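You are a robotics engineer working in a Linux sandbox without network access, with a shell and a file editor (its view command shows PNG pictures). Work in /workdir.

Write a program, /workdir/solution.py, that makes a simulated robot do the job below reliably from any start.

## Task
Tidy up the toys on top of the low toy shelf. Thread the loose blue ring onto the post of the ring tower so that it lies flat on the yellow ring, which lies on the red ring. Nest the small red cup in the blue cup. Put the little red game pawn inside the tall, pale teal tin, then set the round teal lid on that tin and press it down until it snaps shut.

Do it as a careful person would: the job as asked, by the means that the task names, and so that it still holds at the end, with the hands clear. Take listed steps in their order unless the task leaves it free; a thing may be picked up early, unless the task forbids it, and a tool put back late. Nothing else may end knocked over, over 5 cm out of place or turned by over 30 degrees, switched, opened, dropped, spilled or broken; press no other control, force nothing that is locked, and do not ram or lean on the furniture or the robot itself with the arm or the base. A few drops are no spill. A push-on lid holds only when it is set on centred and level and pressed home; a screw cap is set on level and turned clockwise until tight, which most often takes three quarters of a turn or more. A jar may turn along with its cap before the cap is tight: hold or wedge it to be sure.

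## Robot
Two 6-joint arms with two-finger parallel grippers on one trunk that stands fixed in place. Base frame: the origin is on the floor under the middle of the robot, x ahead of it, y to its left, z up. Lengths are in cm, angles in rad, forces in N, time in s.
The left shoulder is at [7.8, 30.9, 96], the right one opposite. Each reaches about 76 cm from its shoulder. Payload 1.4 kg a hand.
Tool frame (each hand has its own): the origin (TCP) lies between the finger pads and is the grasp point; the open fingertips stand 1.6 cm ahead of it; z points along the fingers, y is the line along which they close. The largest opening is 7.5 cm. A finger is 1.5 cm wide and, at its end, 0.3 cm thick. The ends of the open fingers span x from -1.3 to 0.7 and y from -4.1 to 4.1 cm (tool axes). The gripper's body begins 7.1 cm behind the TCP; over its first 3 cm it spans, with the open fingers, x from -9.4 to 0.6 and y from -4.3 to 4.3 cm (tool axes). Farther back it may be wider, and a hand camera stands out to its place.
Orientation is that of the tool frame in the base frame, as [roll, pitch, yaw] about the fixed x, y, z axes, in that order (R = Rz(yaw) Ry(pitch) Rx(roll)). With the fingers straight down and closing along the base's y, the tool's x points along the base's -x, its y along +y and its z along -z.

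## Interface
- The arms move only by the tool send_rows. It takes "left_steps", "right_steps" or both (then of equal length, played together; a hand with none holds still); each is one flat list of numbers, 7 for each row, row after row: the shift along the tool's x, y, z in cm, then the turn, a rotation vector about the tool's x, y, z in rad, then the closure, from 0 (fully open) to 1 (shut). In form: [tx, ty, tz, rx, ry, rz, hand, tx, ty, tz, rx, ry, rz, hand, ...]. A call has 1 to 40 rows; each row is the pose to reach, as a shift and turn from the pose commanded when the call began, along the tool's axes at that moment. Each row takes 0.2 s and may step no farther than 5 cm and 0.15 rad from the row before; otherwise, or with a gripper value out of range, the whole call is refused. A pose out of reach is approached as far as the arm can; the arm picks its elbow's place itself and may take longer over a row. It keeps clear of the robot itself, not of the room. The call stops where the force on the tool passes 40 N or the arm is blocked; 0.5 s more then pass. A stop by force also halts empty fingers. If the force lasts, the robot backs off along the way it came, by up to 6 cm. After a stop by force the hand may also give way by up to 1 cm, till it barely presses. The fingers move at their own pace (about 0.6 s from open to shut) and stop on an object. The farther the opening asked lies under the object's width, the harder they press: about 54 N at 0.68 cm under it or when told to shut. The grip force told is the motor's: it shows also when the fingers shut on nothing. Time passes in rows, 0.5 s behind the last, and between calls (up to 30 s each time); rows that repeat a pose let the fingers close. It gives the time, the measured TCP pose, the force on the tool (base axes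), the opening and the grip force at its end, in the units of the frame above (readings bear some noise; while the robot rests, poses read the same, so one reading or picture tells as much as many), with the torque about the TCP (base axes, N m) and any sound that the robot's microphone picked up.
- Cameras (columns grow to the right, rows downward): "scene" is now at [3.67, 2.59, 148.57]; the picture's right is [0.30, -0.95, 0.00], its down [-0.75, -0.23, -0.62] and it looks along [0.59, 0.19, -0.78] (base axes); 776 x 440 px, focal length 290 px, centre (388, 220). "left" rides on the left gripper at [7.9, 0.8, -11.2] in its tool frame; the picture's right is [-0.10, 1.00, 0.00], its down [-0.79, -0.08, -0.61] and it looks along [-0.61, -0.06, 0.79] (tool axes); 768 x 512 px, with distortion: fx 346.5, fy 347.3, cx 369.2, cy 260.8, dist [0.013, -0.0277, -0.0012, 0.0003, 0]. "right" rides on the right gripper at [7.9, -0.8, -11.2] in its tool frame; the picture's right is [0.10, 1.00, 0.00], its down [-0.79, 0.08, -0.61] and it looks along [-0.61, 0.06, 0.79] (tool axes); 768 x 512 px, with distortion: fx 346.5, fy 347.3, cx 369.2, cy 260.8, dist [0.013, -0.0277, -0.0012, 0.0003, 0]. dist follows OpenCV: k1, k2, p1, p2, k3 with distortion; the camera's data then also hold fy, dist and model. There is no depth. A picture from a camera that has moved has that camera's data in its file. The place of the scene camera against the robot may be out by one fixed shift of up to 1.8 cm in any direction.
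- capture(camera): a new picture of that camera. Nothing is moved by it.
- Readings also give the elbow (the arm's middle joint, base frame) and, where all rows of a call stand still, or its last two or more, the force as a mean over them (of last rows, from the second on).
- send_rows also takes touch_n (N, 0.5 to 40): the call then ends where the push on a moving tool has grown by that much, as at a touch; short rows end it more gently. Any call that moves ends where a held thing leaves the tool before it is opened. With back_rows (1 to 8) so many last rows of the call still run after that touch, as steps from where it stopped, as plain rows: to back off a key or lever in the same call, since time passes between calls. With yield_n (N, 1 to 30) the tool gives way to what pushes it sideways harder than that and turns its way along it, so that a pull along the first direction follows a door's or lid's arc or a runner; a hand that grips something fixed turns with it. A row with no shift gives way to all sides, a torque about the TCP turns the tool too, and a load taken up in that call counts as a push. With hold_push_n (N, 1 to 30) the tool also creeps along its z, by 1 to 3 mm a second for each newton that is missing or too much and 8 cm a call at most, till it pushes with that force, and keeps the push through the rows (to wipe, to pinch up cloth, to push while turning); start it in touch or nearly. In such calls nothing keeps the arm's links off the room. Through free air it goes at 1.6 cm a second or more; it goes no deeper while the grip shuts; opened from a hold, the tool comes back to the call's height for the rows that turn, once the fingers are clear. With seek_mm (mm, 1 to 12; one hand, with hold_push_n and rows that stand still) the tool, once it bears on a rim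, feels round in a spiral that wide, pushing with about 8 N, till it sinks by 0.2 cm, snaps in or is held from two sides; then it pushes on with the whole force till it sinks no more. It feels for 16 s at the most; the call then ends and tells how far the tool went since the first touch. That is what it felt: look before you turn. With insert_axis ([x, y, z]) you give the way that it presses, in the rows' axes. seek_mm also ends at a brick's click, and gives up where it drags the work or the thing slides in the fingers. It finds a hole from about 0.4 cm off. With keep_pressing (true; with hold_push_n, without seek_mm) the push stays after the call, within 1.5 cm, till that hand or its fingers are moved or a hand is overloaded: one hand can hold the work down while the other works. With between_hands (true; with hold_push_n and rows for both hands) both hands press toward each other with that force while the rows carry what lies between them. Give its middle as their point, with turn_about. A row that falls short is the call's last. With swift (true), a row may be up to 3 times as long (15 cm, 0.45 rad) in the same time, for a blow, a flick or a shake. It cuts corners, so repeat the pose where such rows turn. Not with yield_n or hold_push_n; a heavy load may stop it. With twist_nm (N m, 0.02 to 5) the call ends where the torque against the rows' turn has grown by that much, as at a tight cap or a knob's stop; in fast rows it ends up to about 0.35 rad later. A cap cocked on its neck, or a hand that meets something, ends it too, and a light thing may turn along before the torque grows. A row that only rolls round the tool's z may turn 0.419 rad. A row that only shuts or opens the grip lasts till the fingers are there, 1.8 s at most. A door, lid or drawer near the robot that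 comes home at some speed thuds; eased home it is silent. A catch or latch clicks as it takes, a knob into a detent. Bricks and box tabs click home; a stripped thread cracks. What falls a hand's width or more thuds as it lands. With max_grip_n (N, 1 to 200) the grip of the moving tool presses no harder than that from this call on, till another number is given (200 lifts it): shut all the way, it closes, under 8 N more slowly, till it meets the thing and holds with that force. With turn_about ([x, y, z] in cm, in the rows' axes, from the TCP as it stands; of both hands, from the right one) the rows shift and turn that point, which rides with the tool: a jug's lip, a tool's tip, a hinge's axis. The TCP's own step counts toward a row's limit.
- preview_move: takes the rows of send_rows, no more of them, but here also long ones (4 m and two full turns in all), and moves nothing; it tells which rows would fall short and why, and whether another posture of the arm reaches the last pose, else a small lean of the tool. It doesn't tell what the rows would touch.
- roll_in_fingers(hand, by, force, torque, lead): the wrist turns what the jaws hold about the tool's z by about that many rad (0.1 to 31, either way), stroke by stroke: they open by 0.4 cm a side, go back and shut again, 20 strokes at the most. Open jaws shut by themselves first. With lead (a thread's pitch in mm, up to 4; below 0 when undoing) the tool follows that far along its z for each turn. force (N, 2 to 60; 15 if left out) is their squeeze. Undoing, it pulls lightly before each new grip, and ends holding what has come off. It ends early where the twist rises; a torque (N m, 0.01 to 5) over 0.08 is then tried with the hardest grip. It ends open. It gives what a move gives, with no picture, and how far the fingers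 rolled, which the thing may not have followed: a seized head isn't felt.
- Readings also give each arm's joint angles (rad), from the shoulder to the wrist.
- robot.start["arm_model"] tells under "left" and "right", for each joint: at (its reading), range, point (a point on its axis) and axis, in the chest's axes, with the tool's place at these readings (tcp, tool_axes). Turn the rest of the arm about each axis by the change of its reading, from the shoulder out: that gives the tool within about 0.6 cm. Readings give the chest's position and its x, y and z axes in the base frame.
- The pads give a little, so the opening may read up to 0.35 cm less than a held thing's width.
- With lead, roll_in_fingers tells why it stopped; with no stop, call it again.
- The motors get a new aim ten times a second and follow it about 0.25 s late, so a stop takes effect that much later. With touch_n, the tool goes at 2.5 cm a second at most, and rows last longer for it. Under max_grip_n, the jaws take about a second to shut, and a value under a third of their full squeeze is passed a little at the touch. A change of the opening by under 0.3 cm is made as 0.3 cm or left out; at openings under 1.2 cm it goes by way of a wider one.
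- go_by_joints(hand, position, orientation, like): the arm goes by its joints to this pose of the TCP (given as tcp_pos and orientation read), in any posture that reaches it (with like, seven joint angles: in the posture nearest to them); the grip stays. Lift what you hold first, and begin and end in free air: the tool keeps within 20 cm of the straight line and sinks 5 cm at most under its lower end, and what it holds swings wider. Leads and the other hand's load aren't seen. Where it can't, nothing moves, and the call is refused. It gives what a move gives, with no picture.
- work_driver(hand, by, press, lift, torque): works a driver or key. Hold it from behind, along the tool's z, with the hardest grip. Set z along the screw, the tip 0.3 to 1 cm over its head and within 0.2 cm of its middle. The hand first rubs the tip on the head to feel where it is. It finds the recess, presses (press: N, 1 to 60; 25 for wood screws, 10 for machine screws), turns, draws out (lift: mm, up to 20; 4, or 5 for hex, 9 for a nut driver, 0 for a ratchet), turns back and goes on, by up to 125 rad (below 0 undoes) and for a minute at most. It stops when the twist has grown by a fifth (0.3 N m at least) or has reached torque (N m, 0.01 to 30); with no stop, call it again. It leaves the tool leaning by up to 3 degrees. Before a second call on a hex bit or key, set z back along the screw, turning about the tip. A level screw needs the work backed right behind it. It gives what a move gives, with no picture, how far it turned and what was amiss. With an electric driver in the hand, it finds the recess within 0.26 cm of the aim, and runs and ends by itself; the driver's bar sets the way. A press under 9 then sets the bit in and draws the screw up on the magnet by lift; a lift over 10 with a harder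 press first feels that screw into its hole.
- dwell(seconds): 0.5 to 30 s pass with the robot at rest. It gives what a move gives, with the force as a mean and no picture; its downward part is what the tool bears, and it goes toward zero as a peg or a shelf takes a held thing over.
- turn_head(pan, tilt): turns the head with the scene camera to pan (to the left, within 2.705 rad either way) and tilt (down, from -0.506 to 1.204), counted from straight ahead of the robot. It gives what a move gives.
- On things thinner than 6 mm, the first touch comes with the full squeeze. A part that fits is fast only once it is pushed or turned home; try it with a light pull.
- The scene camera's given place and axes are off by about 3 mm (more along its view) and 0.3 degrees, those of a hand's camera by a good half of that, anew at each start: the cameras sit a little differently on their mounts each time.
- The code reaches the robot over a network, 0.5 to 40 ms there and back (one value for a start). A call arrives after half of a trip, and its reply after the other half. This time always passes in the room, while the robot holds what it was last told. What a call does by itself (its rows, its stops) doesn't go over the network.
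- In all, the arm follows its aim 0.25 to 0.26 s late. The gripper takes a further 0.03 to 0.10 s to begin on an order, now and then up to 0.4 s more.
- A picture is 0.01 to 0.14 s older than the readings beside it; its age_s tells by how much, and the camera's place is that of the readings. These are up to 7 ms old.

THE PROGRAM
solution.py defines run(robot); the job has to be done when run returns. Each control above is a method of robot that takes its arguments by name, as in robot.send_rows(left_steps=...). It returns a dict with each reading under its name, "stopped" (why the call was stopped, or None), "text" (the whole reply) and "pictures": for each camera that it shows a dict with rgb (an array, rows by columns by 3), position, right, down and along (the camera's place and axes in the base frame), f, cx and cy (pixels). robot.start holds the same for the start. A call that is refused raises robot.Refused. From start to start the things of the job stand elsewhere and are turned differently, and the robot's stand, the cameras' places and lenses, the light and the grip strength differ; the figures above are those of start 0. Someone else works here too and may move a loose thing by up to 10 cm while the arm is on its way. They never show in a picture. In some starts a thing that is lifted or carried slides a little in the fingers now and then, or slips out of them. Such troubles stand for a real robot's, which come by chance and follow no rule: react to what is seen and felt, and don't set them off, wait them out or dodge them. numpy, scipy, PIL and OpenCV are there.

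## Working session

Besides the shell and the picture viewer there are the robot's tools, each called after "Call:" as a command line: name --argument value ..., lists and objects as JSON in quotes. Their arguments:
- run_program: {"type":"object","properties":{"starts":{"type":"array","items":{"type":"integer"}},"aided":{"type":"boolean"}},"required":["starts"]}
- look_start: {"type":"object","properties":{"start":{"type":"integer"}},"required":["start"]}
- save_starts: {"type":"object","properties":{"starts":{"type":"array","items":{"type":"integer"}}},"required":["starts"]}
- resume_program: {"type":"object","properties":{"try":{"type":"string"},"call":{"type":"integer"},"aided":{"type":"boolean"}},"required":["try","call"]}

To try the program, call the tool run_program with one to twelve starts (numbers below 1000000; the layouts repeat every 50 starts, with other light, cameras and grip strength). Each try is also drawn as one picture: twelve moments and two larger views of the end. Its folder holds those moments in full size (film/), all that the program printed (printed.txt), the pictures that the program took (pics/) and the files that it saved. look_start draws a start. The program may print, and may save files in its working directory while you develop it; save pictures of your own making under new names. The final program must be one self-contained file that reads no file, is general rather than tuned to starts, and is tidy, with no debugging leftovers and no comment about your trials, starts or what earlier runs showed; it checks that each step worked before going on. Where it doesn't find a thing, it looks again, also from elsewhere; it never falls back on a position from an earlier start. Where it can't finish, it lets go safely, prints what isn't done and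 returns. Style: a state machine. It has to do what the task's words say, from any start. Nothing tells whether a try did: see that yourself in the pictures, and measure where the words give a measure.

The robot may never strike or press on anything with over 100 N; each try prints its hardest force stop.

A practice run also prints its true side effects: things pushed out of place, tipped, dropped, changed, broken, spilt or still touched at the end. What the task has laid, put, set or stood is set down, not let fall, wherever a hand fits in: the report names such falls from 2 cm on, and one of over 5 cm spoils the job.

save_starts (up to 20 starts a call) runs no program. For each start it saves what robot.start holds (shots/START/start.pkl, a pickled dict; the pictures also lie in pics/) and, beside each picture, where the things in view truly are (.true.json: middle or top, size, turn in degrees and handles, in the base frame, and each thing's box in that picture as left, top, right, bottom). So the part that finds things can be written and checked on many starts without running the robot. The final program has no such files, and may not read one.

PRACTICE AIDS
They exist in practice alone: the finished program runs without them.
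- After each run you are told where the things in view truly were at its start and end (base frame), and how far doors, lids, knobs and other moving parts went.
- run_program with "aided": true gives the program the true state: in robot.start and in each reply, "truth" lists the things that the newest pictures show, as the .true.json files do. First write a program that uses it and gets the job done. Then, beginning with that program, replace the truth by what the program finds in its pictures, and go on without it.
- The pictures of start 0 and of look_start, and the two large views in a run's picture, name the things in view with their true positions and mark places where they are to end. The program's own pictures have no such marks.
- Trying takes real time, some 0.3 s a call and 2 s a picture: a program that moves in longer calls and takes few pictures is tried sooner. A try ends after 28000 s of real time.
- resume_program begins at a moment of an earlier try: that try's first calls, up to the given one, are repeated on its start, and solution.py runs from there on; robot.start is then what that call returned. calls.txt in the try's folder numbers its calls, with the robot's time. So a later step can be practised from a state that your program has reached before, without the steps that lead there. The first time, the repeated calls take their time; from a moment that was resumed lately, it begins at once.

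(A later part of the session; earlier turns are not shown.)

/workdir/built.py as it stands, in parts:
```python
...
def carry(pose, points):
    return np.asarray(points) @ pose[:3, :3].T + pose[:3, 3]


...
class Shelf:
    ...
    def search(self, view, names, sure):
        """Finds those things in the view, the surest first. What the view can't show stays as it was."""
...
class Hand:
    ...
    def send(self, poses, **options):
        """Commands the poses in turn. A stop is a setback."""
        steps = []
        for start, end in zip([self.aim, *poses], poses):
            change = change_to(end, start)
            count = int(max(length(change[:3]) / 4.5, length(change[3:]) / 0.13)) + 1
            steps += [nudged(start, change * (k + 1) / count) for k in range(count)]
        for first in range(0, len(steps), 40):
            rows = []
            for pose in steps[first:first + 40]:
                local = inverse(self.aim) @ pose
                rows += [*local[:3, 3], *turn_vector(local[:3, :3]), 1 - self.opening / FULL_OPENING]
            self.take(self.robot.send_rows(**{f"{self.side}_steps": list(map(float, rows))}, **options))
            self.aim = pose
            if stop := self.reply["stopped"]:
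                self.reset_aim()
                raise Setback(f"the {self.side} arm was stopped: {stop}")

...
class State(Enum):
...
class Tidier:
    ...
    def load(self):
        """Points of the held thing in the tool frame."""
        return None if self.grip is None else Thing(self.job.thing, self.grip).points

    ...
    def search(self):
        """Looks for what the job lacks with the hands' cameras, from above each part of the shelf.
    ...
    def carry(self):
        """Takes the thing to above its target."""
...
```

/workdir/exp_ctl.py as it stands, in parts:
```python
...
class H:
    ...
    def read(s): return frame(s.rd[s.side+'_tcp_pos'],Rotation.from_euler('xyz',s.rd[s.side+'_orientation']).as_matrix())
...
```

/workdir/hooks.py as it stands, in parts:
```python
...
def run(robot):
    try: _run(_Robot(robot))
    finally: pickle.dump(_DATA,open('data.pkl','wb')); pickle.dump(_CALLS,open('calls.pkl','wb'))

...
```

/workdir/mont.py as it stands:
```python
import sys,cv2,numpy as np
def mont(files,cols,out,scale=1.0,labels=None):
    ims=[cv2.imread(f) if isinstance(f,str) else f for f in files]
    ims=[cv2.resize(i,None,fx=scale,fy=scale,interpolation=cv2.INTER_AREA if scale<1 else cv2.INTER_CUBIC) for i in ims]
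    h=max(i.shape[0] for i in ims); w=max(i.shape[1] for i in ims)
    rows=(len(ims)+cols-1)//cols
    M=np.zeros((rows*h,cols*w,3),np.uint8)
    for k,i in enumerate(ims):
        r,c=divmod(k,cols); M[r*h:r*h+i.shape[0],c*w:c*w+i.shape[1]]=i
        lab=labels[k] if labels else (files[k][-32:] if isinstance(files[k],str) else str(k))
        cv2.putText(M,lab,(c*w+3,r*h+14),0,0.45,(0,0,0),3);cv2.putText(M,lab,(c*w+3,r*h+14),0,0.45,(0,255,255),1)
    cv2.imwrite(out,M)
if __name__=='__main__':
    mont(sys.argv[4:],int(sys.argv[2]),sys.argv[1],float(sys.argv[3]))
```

Call:
run_program --starts '[1,4,9,13,20,29]' --aided true

```text
start 1: the program ran to its end; ended at 373 s after 204 calls; force stops 0; side effects: none; picture: runs/030_start1/film.png
truly, at the start (base frame, cm): tower ring middle [41.6, 8.7, 70.9], turned 64.0 degrees; tower ring middle [56.7, 17.0, 74.3], turned 180.0 degrees; stacking cup middle [62.2, 1.4, 72.0], turned 92.0 degrees; stacking cup top [41.7, -5.9, 70.5], turned -99.0 degrees; game pawn middle [45.1, -13.4, 72.1], turned 121.0 degrees; tea caddy middle [63.7, -9.6, 76.4], turned -76.0 degrees; stacking cup middle [41.7, -5.9, 72.1], turned -99.0 degrees; leafy plant middle [50.3, 49.8, 85.2], turned 180.0 degrees; tea caddy lid middle [59.7, -27.0, 71.7], turned 180.0 degrees
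truly, at the end (base frame, cm): tower ring middle [56.7, 17.0, 76.1], turned 82.0 degrees; tower ring middle [56.7, 17.0, 74.3], turned 180.0 degrees; stacking cup middle [43.1, -5.3, 72.9], turned 70.0 degrees; stacking cup top [43.2, -5.3, 70.5], turned -99.0 degrees; game pawn middle [45.1, -13.4, 72.1], turned 121.0 degrees; tea caddy middle [63.7, -9.6, 76.4], turned -76.0 degrees; leafy plant middle [50.3, 49.8, 85.2], turned 180.0 degrees
GRASP: the left arm was stopped: stopped in row 5 (left hand): the held thing left the tool; the commanded pose is now the measured one
LOWER: the fingers do not hold the ring (opening 7.48 cm)
LOWER: the fingers do not hold the red cup (opening 7.48 cm)
GRASP: the fingers do not hold the red cup (opening 0.0 cm)
SEARCH: not to be found: red cup
SEARCH: not to be found: red cup
Done: thread the blue ring onto the post
NOT done: nest the red cup in the blue cup
NOT done: put the pawn in the tin
NOT done: press the lid onto the tin

start 4: the program ran to its end; ended at 282 s after 184 calls; force stops 0; side effects: none; picture: runs/030_start4/film.png
truly, at the start (base frame, cm): tower ring middle [41.2, 20.3, 70.9], turned -114.0 degrees; tower ring middle [53.0, 19.0, 74.3], turned -180.0 degrees; stacking cup middle [47.3, 3.2, 72.0], turned 9.0 degrees; stacking cup top [57.1, 1.7, 70.5], turned -96.0 degrees; game pawn middle [41.9, -6.8, 72.1], turned -91.0 degrees; tea caddy middle [59.2, -9.1, 76.4], turned -84.0 degrees; tower ring middle [53.0, 19.0, 72.5], turned -180.0 degrees; ring tower middle [53.0, 19.0, 76.0], turned -180.0 degrees; stacking cup middle [57.1, 1.7, 72.1], turned -96.0 degrees
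truly, at the end (base frame, cm): tower ring middle [52.9, 19.0, 76.1], turned -152.0 degrees; tower ring middle [53.0, 19.0, 74.3], turned 180.0 degrees; stacking cup middle [53.5, 1.9, 72.9], turned -13.0 degrees; stacking cup top [53.5, 1.9, 70.5], turned -114.0 degrees; game pawn middle [41.9, -6.8, 72.1], turned -91.0 degrees; tea caddy middle [59.2, -9.1, 76.4], turned -84.0 degrees; leafy plant middle [50.3, 54.8, 85.2], turned 180.0 degrees
LOWER: the fingers do not hold the ring (opening 7.45 cm)
LOWER: the fingers do not hold the red cup (opening 7.5 cm)
CARRY: the blue cup does not show where it should be
Done: thread the blue ring onto the post
Done: nest the red cup in the blue cup
NOT done: put the pawn in the tin
NOT done: press the lid onto the tin

start 9: the program ran to its end; ended at 286 s after 185 calls; force stops 0; side effects: none; picture: runs/030_start9/film.png
truly, at the start (base frame, cm): tower ring middle [41.7, 14.2, 70.9], turned 56.0 degrees; tower ring middle [57.9, 27.0, 74.3], turned 180.0 degrees; stacking cup middle [63.9, 10.9, 72.0], turned -15.0 degrees; stacking cup top [48.9, 1.9, 70.5], turned -101.0 degrees; game pawn middle [39.7, -14.3, 72.1], turned 84.0 degrees; tea caddy middle [63.9, -3.0, 76.4], turned 180.0 degrees; leafy plant middle [50.3, 59.8, 85.2], turned 180.0 degrees; stacking cup middle [48.9, 1.9, 72.1], turned -101.0 degrees
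truly, at the end (base frame, cm): tower ring middle [57.8, 27.0, 76.1], turned 89.0 degrees; tower ring middle [57.9, 27.0, 74.3], turned 180.0 degrees; stacking cup middle [48.5, 1.5, 72.9], turned -33.0 degrees; stacking cup top [48.5, 1.5, 70.5], turned -89.0 degrees; game pawn middle [39.7, -14.3, 72.1], turned 84.0 degrees; tea caddy middle [63.9, -3.0, 76.4], turned 180.0 degrees; leafy plant middle [50.3, 59.8, 85.2], turned 180.0 degrees
LOWER: the fingers do not hold the ring (opening 7.5 cm)
LOWER: the fingers do not hold the red cup (opening 7.5 cm)
CARRY: the blue cup does not show where it should be
Done: thread the blue ring onto the post
Done: nest the red cup in the blue cup
NOT done: put the pawn in the tin
NOT done: press the lid onto the tin

start 13: the program ran to its end; ended at 333 s after 184 calls; force stops 0; side effects: none; picture: runs/030_start13/film.png
truly, at the start (base frame, cm): tower ring middle [45.0, 2.1, 70.9], turned 15.0 degrees; tower ring middle [48.0, 14.0, 74.3], turned 180.0 degrees; stacking cup middle [57.3, 0.2, 72.0], turned -112.0 degrees; stacking cup top [39.5, -8.3, 70.5], turned 8.0 degrees; game pawn middle [38.7, -32.6, 72.1], turned 31.0 degrees; tea caddy middle [55.4, -13.2, 76.4], turned 38.0 degrees; stacking cup middle [39.5, -8.3, 72.1], turned 8.0 degrees; leafy plant middle [45.3, 49.8, 85.2], turned 180.0 degrees; tower ring middle [48.0, 14.0, 72.5], turned 180.0 degrees; ring tower middle [48.0, 14.0, 76.0], turned 180.0 degrees; tea caddy lid middle [51.0, -30.0, 71.7], turned 180.0 degrees
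truly, at the end (base frame, cm): tower ring middle [47.9, 13.9, 76.1], turned -43.0 degrees; tower ring middle [48.0, 14.0, 74.3], turned 180.0 degrees; stacking cup middle [39.5, -8.3, 72.8], turned -161.0 degrees; stacking cup top [39.5, -8.3, 70.5], turned 9.0 degrees; game pawn middle [38.7, -32.6, 72.1], turned 31.0 degrees; tea caddy middle [55.4, -13.2, 76.4], turned 38.0 degrees; leafy plant middle [45.3, 49.8, 85.2], turned 180.0 degrees
LOWER: the fingers do not hold the ring (opening 7.48 cm)
LOWER: the fingers do not hold the red cup (opening 7.47 cm)
SEARCH: not to be found: blue cup
SEARCH: not to be found: blue cup
SEARCH: not to be found: blue cup
Done: thread the blue ring onto the post
NOT done: nest the red cup in the blue cup
NOT done: put the pawn in the tin
NOT done: press the lid onto the tin

start 20: the program ran to its end; ended at 272 s after 157 calls; force stops 0; side effects: tower ring was dropped, not set down; picture: runs/030_start20/film.png
truly, at the start (base frame, cm): tower ring middle [42.9, 8.7, 70.9], turned 167.0 degrees; tower ring middle [48.0, 19.9, 74.3], turned 180.0 degrees; stacking cup middle [58.5, 5.8, 72.0], turned 111.0 degrees; stacking cup top [39.2, -2.3, 70.5], turned 74.0 degrees; game pawn middle [39.9, -18.3, 72.1], turned 163.0 degrees; tea caddy middle [56.9, -11.0, 76.4], turned -15.0 degrees; leafy plant middle [45.3, 54.8, 85.2], turned 180.0 degrees; stacking cup middle [39.2, -2.3, 72.1], turned 74.0 degrees; tea caddy lid middle [51.0, -24.1, 71.7], turned 180.0 degrees; tower ring middle [48.0, 19.9, 72.5], turned 180.0 degrees; ring tower middle [48.0, 19.9, 76.0], turned 180.0 degrees
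truly, at the end (base frame, cm): tower ring middle [47.8, 19.9, 76.1], turned 171.0 degrees; tower ring middle [48.0, 19.9, 74.3], turned 180.0 degrees; stacking cup middle [39.2, -2.3, 72.9], turned 63.0 degrees; stacking cup top [39.3, -2.3, 70.5], turned 74.0 degrees; game pawn middle [39.9, -18.3, 72.1], turned 163.0 degrees; tea caddy middle [56.9, -11.0, 76.4], turned -15.0 degrees; leafy plant middle [45.3, 54.8, 85.2], turned 180.0 degrees
LOWER: the fingers do not hold the ring (opening 7.45 cm)
LOWER: the fingers do not hold the red cup (opening 7.51 cm)
SEARCH: not to be found: blue cup
SEARCH: not to be found: blue cup
Done: thread the blue ring onto the post
Done: nest the red cup in the blue cup
NOT done: put the pawn in the tin
NOT done: press the lid onto the tin

start 29: the program ran to its end; ended at 362 s after 207 calls; force stops 0; side effects: stacking cup n2 tipped; stacking cup n2 was pushed out of place; picture: runs/030_start29/film.png
truly, at the start (base frame, cm): tower ring middle [47.2, 9.9, 70.9], turned -76.0 degrees; tower ring middle [60.9, 22.0, 74.3], turned 180.0 degrees; stacking cup middle [68.4, 1.9, 72.0], turned -152.0 degrees; stacking cup top [45.8, -4.5, 70.5], turned 13.0 degrees; game pawn middle [55.8, -25.4, 72.1], turned 90.0 degrees; tea caddy middle [66.9, -8.0, 76.4], turned 180.0 degrees; stacking cup middle [45.8, -4.5, 72.1], turned 13.0 degrees; tower ring middle [60.9, 22.0, 72.5], turned 180.0 degrees; ring tower middle [60.9, 22.0, 76.0], turned 180.0 degrees
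truly, at the end (base frame, cm): tower ring middle [60.9, 22.1, 76.1], turned -74.0 degrees; tower ring middle [60.9, 22.0, 74.3], turned 180.0 degrees; stacking cup middle [52.3, 5.6, 72.0], turned -139.0 degrees; stacking cup top [39.0, 24.3, 2.5], turned 74.0 degrees; game pawn middle [55.8, -25.4, 72.1], turned 90.0 degrees; tea caddy middle [66.9, -8.0, 76.4], turned 180.0 degrees
LOWER: the fingers do not hold the ring (opening 7.5 cm)
LOWER: the fingers do not hold the red cup (opening 7.49 cm)
CARRY: the blue cup does not show where it should be
SEARCH: not to be found: blue cup
SEARCH: not to be found: blue cup
Done: thread the blue ring onto the post
NOT done: nest the red cup in the blue cup
NOT done: put the pawn in the tin
NOT done: press the lid onto the tin
```

```bash
cd /workdir && python summ.py 030
```

```text
030_start1 done 1 looks 51 [ring l34] !49.6  stopped in row 5 (left hand): the held thing left the tool; the comm <50.3 GRASP -> the left arm was stopped: stopped in row 5 (left hand): the held thing left the t> [ring l34] !94.4 DROPPED [-0.1  0.1  5.2  0. ] ~113.5INSPE [ring l26] [red l54] !189.9 DROPPED [0.  0.  0.8 0. ] ~215.2SEARC ~218.1INSPE [red r26] <243.1 GRASP -> the fingers do not hold the red cup (opening 0.0 cm)> <305.0 SEARCH -> not to be found: red cup> <361.1 SEARCH -> not to be found: red cup> 
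      END ring at [56.7 17.  75.2  0. ] | red cup at [43.1 -5.3 70.8  0. ] | pawn 19.0 z0.0 t0 | lid unseen 
030_start4 done 2 looks 55 [ring l34] !65.7 DROPPED [0.2 0.2 5.2 0. ] ~83.3INSPE [ring l18] [red l42] !162.2 DROPPED [0.  0.  0.9 0. ] ~184.7SEARC ~187.9INSPE [red l42] !210.9    'thud'} <210.9 CARRY -> the blue cup does not show where it should be> ~226.3SET_D [red l34] 
      END ring at [52.9 19.  75.2  0. ] | red cup at [53.5  1.9 70.9  0. ] | pawn 17.5 z0.0 t0 | lid unseen 
030_start9 done 2 looks 54 [ring l34] !61.2 DROPPED [-0.1  0.1  5.2  0. ] ~79.8INSPE [ring l26] [red l46] !156.1 DROPPED [0.  0.  0.9 0. ] ~177.9SEARC ~180.2INSPE [red r34] <213.9 CARRY -> the blue cup does not show where it should be> ~230.7SET_D [red l26] 
      END ring at [57.8 27.  75.2  0. ] | red cup at [48.5  1.5 70.9  0. ] | pawn 26.7 z0.0 t0 | lid unseen 
030_start13 done 1 looks 47 [ring l34] !64.3 DROPPED [-0.2 -0.1  5.2  0. ] ~82.8INSPE [ring l10] [red l38] !167.2 DROPPED [0.  0.  0.7 0. ] <218.5 SEARCH -> not to be found: blue cup> <270.7 SEARCH -> not to be found: blue cup> <322.8 SEARCH -> not to be found: blue cup> 
      END ring at [47.9 13.9 75.2  0. ] | red cup at [39.5 -8.3 70.7  0. ] | pawn 25.6 z0.0 t0 | lid unseen 
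030_start20 done 2 looks 41 [ring l34] !64.7 DROPPED [0.  0.  5.2 0. ] ~83.4INSPE [ring l10] [red l34] !157.3 DROPPED [-0.1  0.   0.9  0. ] <203.4 SEARCH -> not to be found: blue cup> <251.3 SEARCH -> not to be found: blue cup> ~264.6INSPE 
      END ring at [47.8 19.9 75.2  0. ] | red cup at [39.2 -2.3 70.9  0. ] | pawn 18.5 z0.0 t0 | lid unseen 
030_start29 done 1 looks 54 [ring l34] !67.4 DROPPED [0.  0.  5.2 0. ] ~86.8INSPE [ring l34] [red l58] !171.0 DROPPED [0.  0.  0.8 0. ] ~193.9SEARC ~196.7INSPE [red l26] <221.0 CARRY -> the blue cup does not show where it should be> !226.8    'thud'} !228.9    'thud'} ~236.3SET_D <290.4 SEARCH -> not to be found: blue cup> <351.2 SEARCH -> not to be found: blue cup> 
      END ring at [60.9 22.1 75.2  0. ] | red cup at [52.3  5.6 70.   0. ] | pawn 20.6 z0.0 t0 | lid unseen 
```

```bash
cd /workdir && sed -n '/DROPPED/,/plan red/p' runs/030_start20/log.txt | cut -c1-180 | head -58
```

```text
  64.7    ! DROPPED [0.  0.  5.2 0. ]
  67.8     slide miss [0.12 0.02 0.05] [ 0.2  0.4 -0. ] F [-0.6, -0.6, -2.2] w 7.45
  67.8 RECOVER -> State.SURVEY
  71.5     swing left [ 25.06  26.13 104.26] miss [-0.05 -0.05 -0.11] w 7.45
  74.8     swing left [ 22.17  40.94 104.39] miss [-0.1   0.09  0.02] w 7.45
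  75.9   head plant[51.2, 56.5] tin[58.3, -10.8] tower[49.5, 20.1] pawn[41.3, -18.1] lid[52.4, -23.9] blue cup[40.6, -2.1] red cup[59.9, 6.0] ring[49.4, 20.4]L5.3
  75.9 SURVEY -> State.CHOOSE
  75.9 CHOOSE -> State.INSPECT
  77.5     swing left [ 23.15  41.57 108.45] miss [-0.17 -0.14 -0.16] w 7.45
  82.0     swing left [46.19 21.07 93.77] miss [ 0.05 -0.16 -0.27] w 7.45
  83.4     swing left [46.9  21.01 89.96] miss [ 0.15 -0.05 -0.1 ] w 7.45
  83.4   look 11 left d [ 0.11 -0.17 -0.12] [-0.2 -0.3  0. ] tin:124/144 tower:134/165 lid:41/46 blue cup:55/66 red cup:25/28 ring:78/84
  83.4        rel [ 0.09 -0.02  5.02] lean [-0.3 -0. ] T0 L grip [ 0.53 -0.05 15.03] true [0.  0.  5.2 0. ]
  83.4 INSPECT -> State.PLAN
  83.4 PLAN -> State.REACH
  83.4   plan ring left tilt 10 head -1 merit 2.1
  85.1     fingers (7.5,) 7.45 0.1
  86.6     swing left [47.77 20.16 88.14] miss [-0.19  0.02 -0.01] w 7.45
  86.6   look 12 left d [-0.01  0.13 -0.04] [-0.   0.1  0.1] tin:83/105 tower:142/173 blue cup:23/29 red cup:26/32 ring:84/90
  86.6        rel [0.11 0.   5.03] lean [-0.7 -0.3] T1 L grip [ 0.39 -0.15 13.18] true [0.  0.  5.2 0. ]
  88.1     swing left [48.49 20.29 83.98] miss [ 0.02  0.03 -0.15] w 7.45
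  88.1   look 13 left d [ 0.05 -0.12  0.12] [0.  0.1 0. ] tin:55/73 tower:156/182 blue cup:11/13 red cup:26/31 ring:98/103
  88.1        rel [ 0.1  -0.    5.11] lean [-0.5  0.1] T0 L grip [0.53 0.03 9.03] true [0.  0.  5.2 0. ]
  90.4     slide miss [ 0.07 -0.09  0.  ] [-0. -0.  0.] F [-0.5, -0.5, 1.9] w 7.45
  90.4   look 14 left d [-0.06  0.03 -0.01] [ 0.1 -0.1 -0. ] tin:25/43 tower:169/191 red cup:24/26 ring:109/116
  90.4        rel [ 0.09 -0.    5.17] lean [-0.7  0.1] T1 L grip [0.2  0.05 4.93] true [0.  0.  5.2 0. ]
  92.3     slide miss [-0.07 -0.01  0.08] [-0.1 -0.3 -0.2] F [-0.2, -0.1, 1.2] w 7.45
  92.3   look 15 left d [ 0.01  0.04 -0.09] [ 0.1 -0.2  0.1] tin:19/29 tower:156/168 red cup:22/23 ring:109/114
  92.3        rel [ 0.07 -0.    5.15] lean [-0.3  0.2] T0 L grip [-0.06 -0.1   2.22] true [0.  0.  5.2 0. ]
  92.3 REACH -> State.GRASP
  93.9     fingers (0, 25) 6.29 25.9
  97.5     slide miss [-0.24  0.06 -0.31] [ 0.1  0.6 -0.1] F [-1.7, 0.6, -3.9] w 6.29
  97.5   look 16 left d [ 0.    0.01 -0.03] [ 0.   0.2 -0. ] tin:68/89 tower:161/184 blue cup:14/19 red cup:37/42
  97.5        rel [-0.16  0.18 14.46] lean [ 0.4 -0. ] T0  grip [-0.21 -0.    2.  ] true [-0.2  0.2 14.5  1. ]
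  97.5 GRASP -> State.CARRY
  99.4     swing left [48.68 20.49 87.64] miss [-0.26  0.13 -0.1 ] w 6.29
  99.4   look 17 left d [-0.02 -0.    0.05] [-0.1 -0.1 -0.1] tin:143/168 tower:167/190 lid:25/29 blue cup:42/52 red cup:19/20
  99.4        rel [-0.21  0.28 15.73] lean [ 0.5 -0.3] T1  grip [-0.22 -0.01  2.01] true [-0.2  0.3 15.7  1. ]
  99.4 CARRY -> State.LOWER
  99.4   stance merit 3.0 head -13 height 5.2
 101.3     slide miss [ 0.06  0.02 -0.07] [0.2 0.1 0.2] F [0.8, 0.8, 1.5] w 6.29
 101.3   look 18 left d [ 0.03  0.07 -0.01] [-0. -0.  0.] tin:125/147 tower:158/178 lid:19/25 blue cup:25/39 red cup:15/17
 101.3        rel [ 0.06  0.1  12.92] lean [ 0.1 -0.3] T0  grip [-0.22 -0.    2.02] true [ 0.   0.1 12.9  0. ]
 103.8     slide miss [-0.    0.06 -0.06] [0.3 0.  0.2] F [-0.1, 0.2, 1.8] w 6.29
 105.8     slide miss [-0.1   0.08 -0.06] [0.2 0.  0.3] F [-0.4, 0.4, 1.6] w 6.29
 107.7     slide miss [-0.07 -0.03 -0.06] [ 0.1 -0.1 -0.1] F [-1.2, -0.3, 1.5] w 6.29
 107.7   look 19 left d [-0.02  0.03 -0.  ] [-0.   0.1  0.1] tin:66/105 tower:153/161
 107.7        rel [-0.08  0.01  5.13] lean [ 0.  -0.1] T0  grip [-0.22 -0.01  2.02] true [-0.2  0.   5.2  0. ]
 107.7 LOWER -> State.RELEASE
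 109.0     fingers (7.5,) 7.51 0.1
 110.7     slide miss [-0.23  0.09 -0.11] [0.3 0.6 0. ] F [-0.5, 0.9, -1.8] w 7.51
 112.9     slide miss [-0.32  0.17 -0.17] [0.1 0.5 0.1] F [-0.2, 0.6, -2.2] w 7.51
 112.9   look 20 left d [ 0.02 -0.11  0.07] [ 0.   0.1 -0. ] tin:113/120 tower:158/183 lid:19/25 blue cup:25/40 ring:98/102
 112.9        rel [-0.08  0.01  5.16] lean [-0.7  0. ] T1 L grip [-0.19  0.01  8.32] true [-0.2  0.   5.2  0. ]
 112.9 RELEASE -> State.CHECK
 112.9 CHECK -> State.SURVEY
 116.9     swing left [ 25.15  26.07 104.37] miss [-0.08  0.08  0.02] w 7.51
 120.2     swing left [ 22.3   40.82 104.37] miss [-0.04  0.13  0.02] w 7.51
```

```bash
cd /workdir && cat > /tmp/d.py <<'E'
import sys; sys.path.insert(0,'/workdir')
from dev import *
import re
for f in sorted(glob.glob('runs/02[46]*/calls.pkl')):
    C=pickle.load(open(f,'rb')); L=[l for l in open(f.replace('calls.pkl','log.txt')) if 'DROPPED' in l]; j=0
    for n,k,rep,aim in C:
        if n=='send_rows':
            key=[x for x in k if x.endswith('_steps')][0]; r=np.array(k[key]).reshape(-1,7)
            if r[:,6].ptp()>0.01 if hasattr(r[:,6],'ptp') and False else np.ptp(r[:,6])>0.01:
                i=np.argmax(r[:,6]!=r[0,6]); z=[carry(aim[1],r[min(i+d,len(r)-1),:3])[2] for d in (0,1)]
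                print(f[5:-10],'z',np.round(z,1),'row',i,len(r),rep.get('stopped') and 'STOP',L[j].strip()[9:] if j<len(L) else ''); j+=1
E
python /tmp/d.py | grep 026
```

```text
026_start12 z [87.6 87.6] row 6 15 None  DROPPED ring [48.1 19.9 70.   0. ]
026_start12 z [90.9 91. ] row 3 12 None ! DROPPED red cup [49.7 14.7 70.   0. ]
026_start12 z [90.2 90.6] row 7 10 None ! DROPPED lid [ 57.7 -17.5  70.    0. ]
026_start16 z [87.6 87.6] row 6 11 None  DROPPED ring [44.7  9.7 69.1 59. ]
026_start16 z [90.8 91. ] row 8 11 None ! DROPPED red cup [52.3  3.7 70.   0. ]
026_start16 z [87.5 88.6] row 6 10 None ! DROPPED lid [ 50.3 -29.3  70.    0. ]
026_start18 z [89.6 90. ] row 7 10 None  DROPPED ring [-98.5  35.7  -1.2  90. ]
026_start18 z [92.9 92.9] row 7 12 None ! DROPPED red cup [50.4 -5.1 70.   0. ]
026_start18 z [89.1 89.2] row 4 12 None ! DROPPED lid [ 57.8 -23.8  70.    0. ]
026_start21 z [88.2 88.1] row 6 15 None  DROPPED ring [42.3 15.1 70.   0. ]
026_start21 z [90.5 90.4] row 5 16 None ! DROPPED red cup [49.5  2.3 70.   0. ]
026_start21 z [84.1 86.1] row 4 10 None ! DROPPED lid [ 53.2 -22.2  70.    0. ]
026_start22 z [87.7 88.1] row 7 10 None  DROPPED ring [37.2 12.4 70.   0. ]
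026_start22 z [90.7 90.7] row 3 11 None ! DROPPED red cup [43.9  2.3 70.   0. ]
026_start22 z [88.7 88.6] row 7 13 None ! DROPPED lid [ 47.7 -31.9  70.    0. ]
026_start3 z [87.8 87.7] row 4 10 None  DROPPED ring [50.5 19.5 68.8 68. ]
026_start3 z [91.6 91.6] row 10 16 None ! DROPPED red cup [53.1 -1.6 68.8 87. ]
026_start3 z [92.2 92.4] row 10 14 None ! DROPPED lid [ 48.5 -20.4  70.    0. ]
026_start5 z [86.1 86.1] row 7 12 None  DROPPED ring [59.9 15.6 69.1 47. ]
026_start5 z [88.9 89.4] row 9 13 None ! DROPPED red cup [58.9  9.2 70.   0. ]
026_start5 z [88.4 88.5] row 6 12 None ! DROPPED lid [ 61.3 -38.   70.    0. ]
026_start8 z [87.5 87.3] row 6 11 None  DROPPED ring [ 37.1  21.4  70.  180. ]
026_start8 z [89.9 89.9] row 11 19 None ! DROPPED red cup [42.9 -6.6 70.   0. ]
026_start8 z [91.  91.5] row 8 14 None ! DROPPED lid [ 46.4 -26.2  70.    0. ]
```

```bash
cd /workdir && cat > /tmp/d.py <<'E'
import glob,re
REP={'026_start3':'rc','026_start5':'rcl','026_start8':'rcl','026_start12':'rl','026_start16':'r','026_start18':'rcl','026_start21':'rc','026_start22':'lc','027_start5':'r','027_start24':'r','030_start20':'r'}
rows=[]
for d in sorted(glob.glob('runs/02[67]*')+glob.glob('runs/030*')):
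    L=open(d+'/log.txt').read().split('\n'); job=None
    for i,l in enumerate(L):
        m=re.search(r'plan (ring|red cup|pawn|lid)',l)
        if m: job=m.group(1)
        if 'DROPPED' in l:
            t=float(l.split()[0]); g=None; fin=''; w=''
            for x in L[i:]:
                m=re.search(r'plan (ring|red cup|pawn|lid)',x)
                if m and m.group(1)!=job: break
                if 'fingers (0,' in x and g is None: g=float(x.split()[0])-t; w=x.split()[-2:]
                if ' rel ' in x: last=x
                if 'LOWER -> State.RELEASE' in x: fin=last[last.index('rel'):][:24]+last[last.index('true'):]
            k={'ring':'r','red cup':'c','lid':'l'}[job]
            rows.append((job,k in REP.get(d[5:],''),d[5:],g and round(g),w,fin))
for r in sorted(rows,key=lambda r:r[:3]): print(*r)
E
python /tmp/d.py
```

```text
lid False 026_start16 28 ['2.4', '44.4'] 
lid False 026_start21 25 ['2.42', '49.7'] 
lid False 026_start3 32 ['2.43', '41.6'] 
lid True 026_start12 27 ['2.44', '50.6'] 
lid True 026_start18 33 ['2.42', '49.9'] 
lid True 026_start22 28 ['2.4', '45.3'] 
lid True 026_start5 31 ['2.43', '41.8'] 
lid True 026_start8 28 ['2.39', '44.6'] 
red cup False 026_start12 29 ['5.1', '11.8'] rel [-0.03  0.07  1.69] true [0.  0.1 1.7 0. ]
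red cup False 026_start16 36 ['5.1', '10.0'] rel [0.04 0.05 2.03] leatrue [0.  0.1 2.  1. ]
red cup False 030_start1 53 ['0.0', '31.7'] 
red cup False 030_start13 None  
red cup False 030_start20 None  
red cup False 030_start29 45 ['4.72', '12.1'] 
red cup False 030_start4 41 ['4.72', '11.9'] rel [-0.07  0.07  1.74] true [0.  0.  1.7 1. ]
red cup False 030_start9 54 ['4.72', '12.0'] rel [0.01 0.06 1.64] leatrue [0.  0.  1.6 0. ]
red cup True 026_start18 41 ['5.11', '11.5'] rel [-0.02 -0.    1.52] true [0.  0.  1.5 1. ]
red cup True 026_start21 32 ['5.02', '10.2'] rel [-0.02 -0.07  1.74] true [ 0.1 -0.1  1.8  0. ]
red cup True 026_start22 31 ['4.88', '15.5'] rel [-0.06 -0.05  1.62] true [0.  0.  1.6 1. ]
red cup True 026_start3 None  
red cup True 026_start5 33 ['5.09', '12.8'] rel [0.01 0.1  1.73] leatrue [0.1 0.  1.7 1. ]
red cup True 026_start8 30 ['4.86', '15.2'] rel [-0.05 -0.01  1.43] true [0.  0.  1.5 0. ]
ring False 026_start22 27 ['6.23', '23.0'] rel [-0.24  0.09  5.24] true [-0.3  0.1  5.2  1. ]
ring False 027_start16 26 ['6.32', '21.7'] rel [0.01 0.09 5.27] leatrue [  0.    0.1   5.2 180. ]
ring False 027_start26 33 ['6.22', '21.5'] rel [-0.01  0.07  5.19] true [-0.1  0.1  5.2  0. ]
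ring False 027_start27 24 ['6.28', '22.5'] rel [0.04 0.05 5.25] leatrue [0.1 0.  5.2 0. ]
ring False 027_start28 24 ['6.3', '24.5'] rel [-0.02 -0.07  5.21] true [ -0.1  -0.1   5.2 180. ]
ring False 027_start3 34 ['6.26', '24.6'] rel [ 0.04 -0.02  5.26] true [  0.    0.    5.2 180. ]
ring False 027_start30 22 ['6.28', '22.1'] rel [-0.1   0.03  5.26] true [ -0.1   0.    5.2 180. ]
ring False 027_start31 24 ['6.26', '23.1'] rel [-0.11  0.05  5.27] true [ -0.1   0.1   5.2 180. ]
ring False 027_start33 24 ['6.23', '21.4'] rel [-0.01  0.01  5.23] true [  0.    0.    5.2 180. ]
ring False 027_start34 24 ['6.3', '24.1'] rel [-0.04  0.08  5.28] true [ -0.1   0.1   5.2 179. ]
ring False 027_start36 27 ['6.28', '24.9'] rel [-0.09  0.05  5.27] true [ -0.2   0.1   5.2 179. ]
ring False 030_start1 29 ['6.29', '20.8'] rel [-0.05  0.07  5.28] true [0.  0.  5.2 0. ]
ring False 030_start13 31 ['6.28', '21.1'] rel [ 0.03 -0.09  5.14] true [-0.1 -0.1  5.3  0. ]
ring False 030_start29 30 ['6.28', '26.8'] rel [-0.01  0.07  5.28] true [0.  0.1 5.2 0. ]
ring False 030_start4 29 ['6.29', '26.2'] rel [-0.06 -0.03  5.17] true [-0.1  0.   5.2  0. ]
ring False 030_start9 32 ['6.3', '20.7'] rel [-0.1  -0.03  5.26] true [-0.1  0.   5.2  0. ]
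ring True 026_start12 29 ['6.28', '22.0'] rel [0.02 0.11 5.25] leatrue [0.  0.1 5.2 0. ]
ring True 026_start16 None  
ring True 026_start18 None  
ring True 026_start21 31 ['6.22', '24.9'] rel [-0.08  0.04  5.21] true [-0.1  0.   5.2  0. ]
ring True 026_start3 None  
ring True 026_start5 None  
ring True 026_start8 29 ['6.31', '21.8'] rel [-0.18  0.1   5.24] true [ -0.2   0.1   5.2 180. ]
ring True 027_start24 None  
ring True 027_start5 None  
ring True 030_start20 29 ['6.29', '25.9'] rel [-0.08  0.01  5.13] true [-0.2  0.   5.2  0. ]
```

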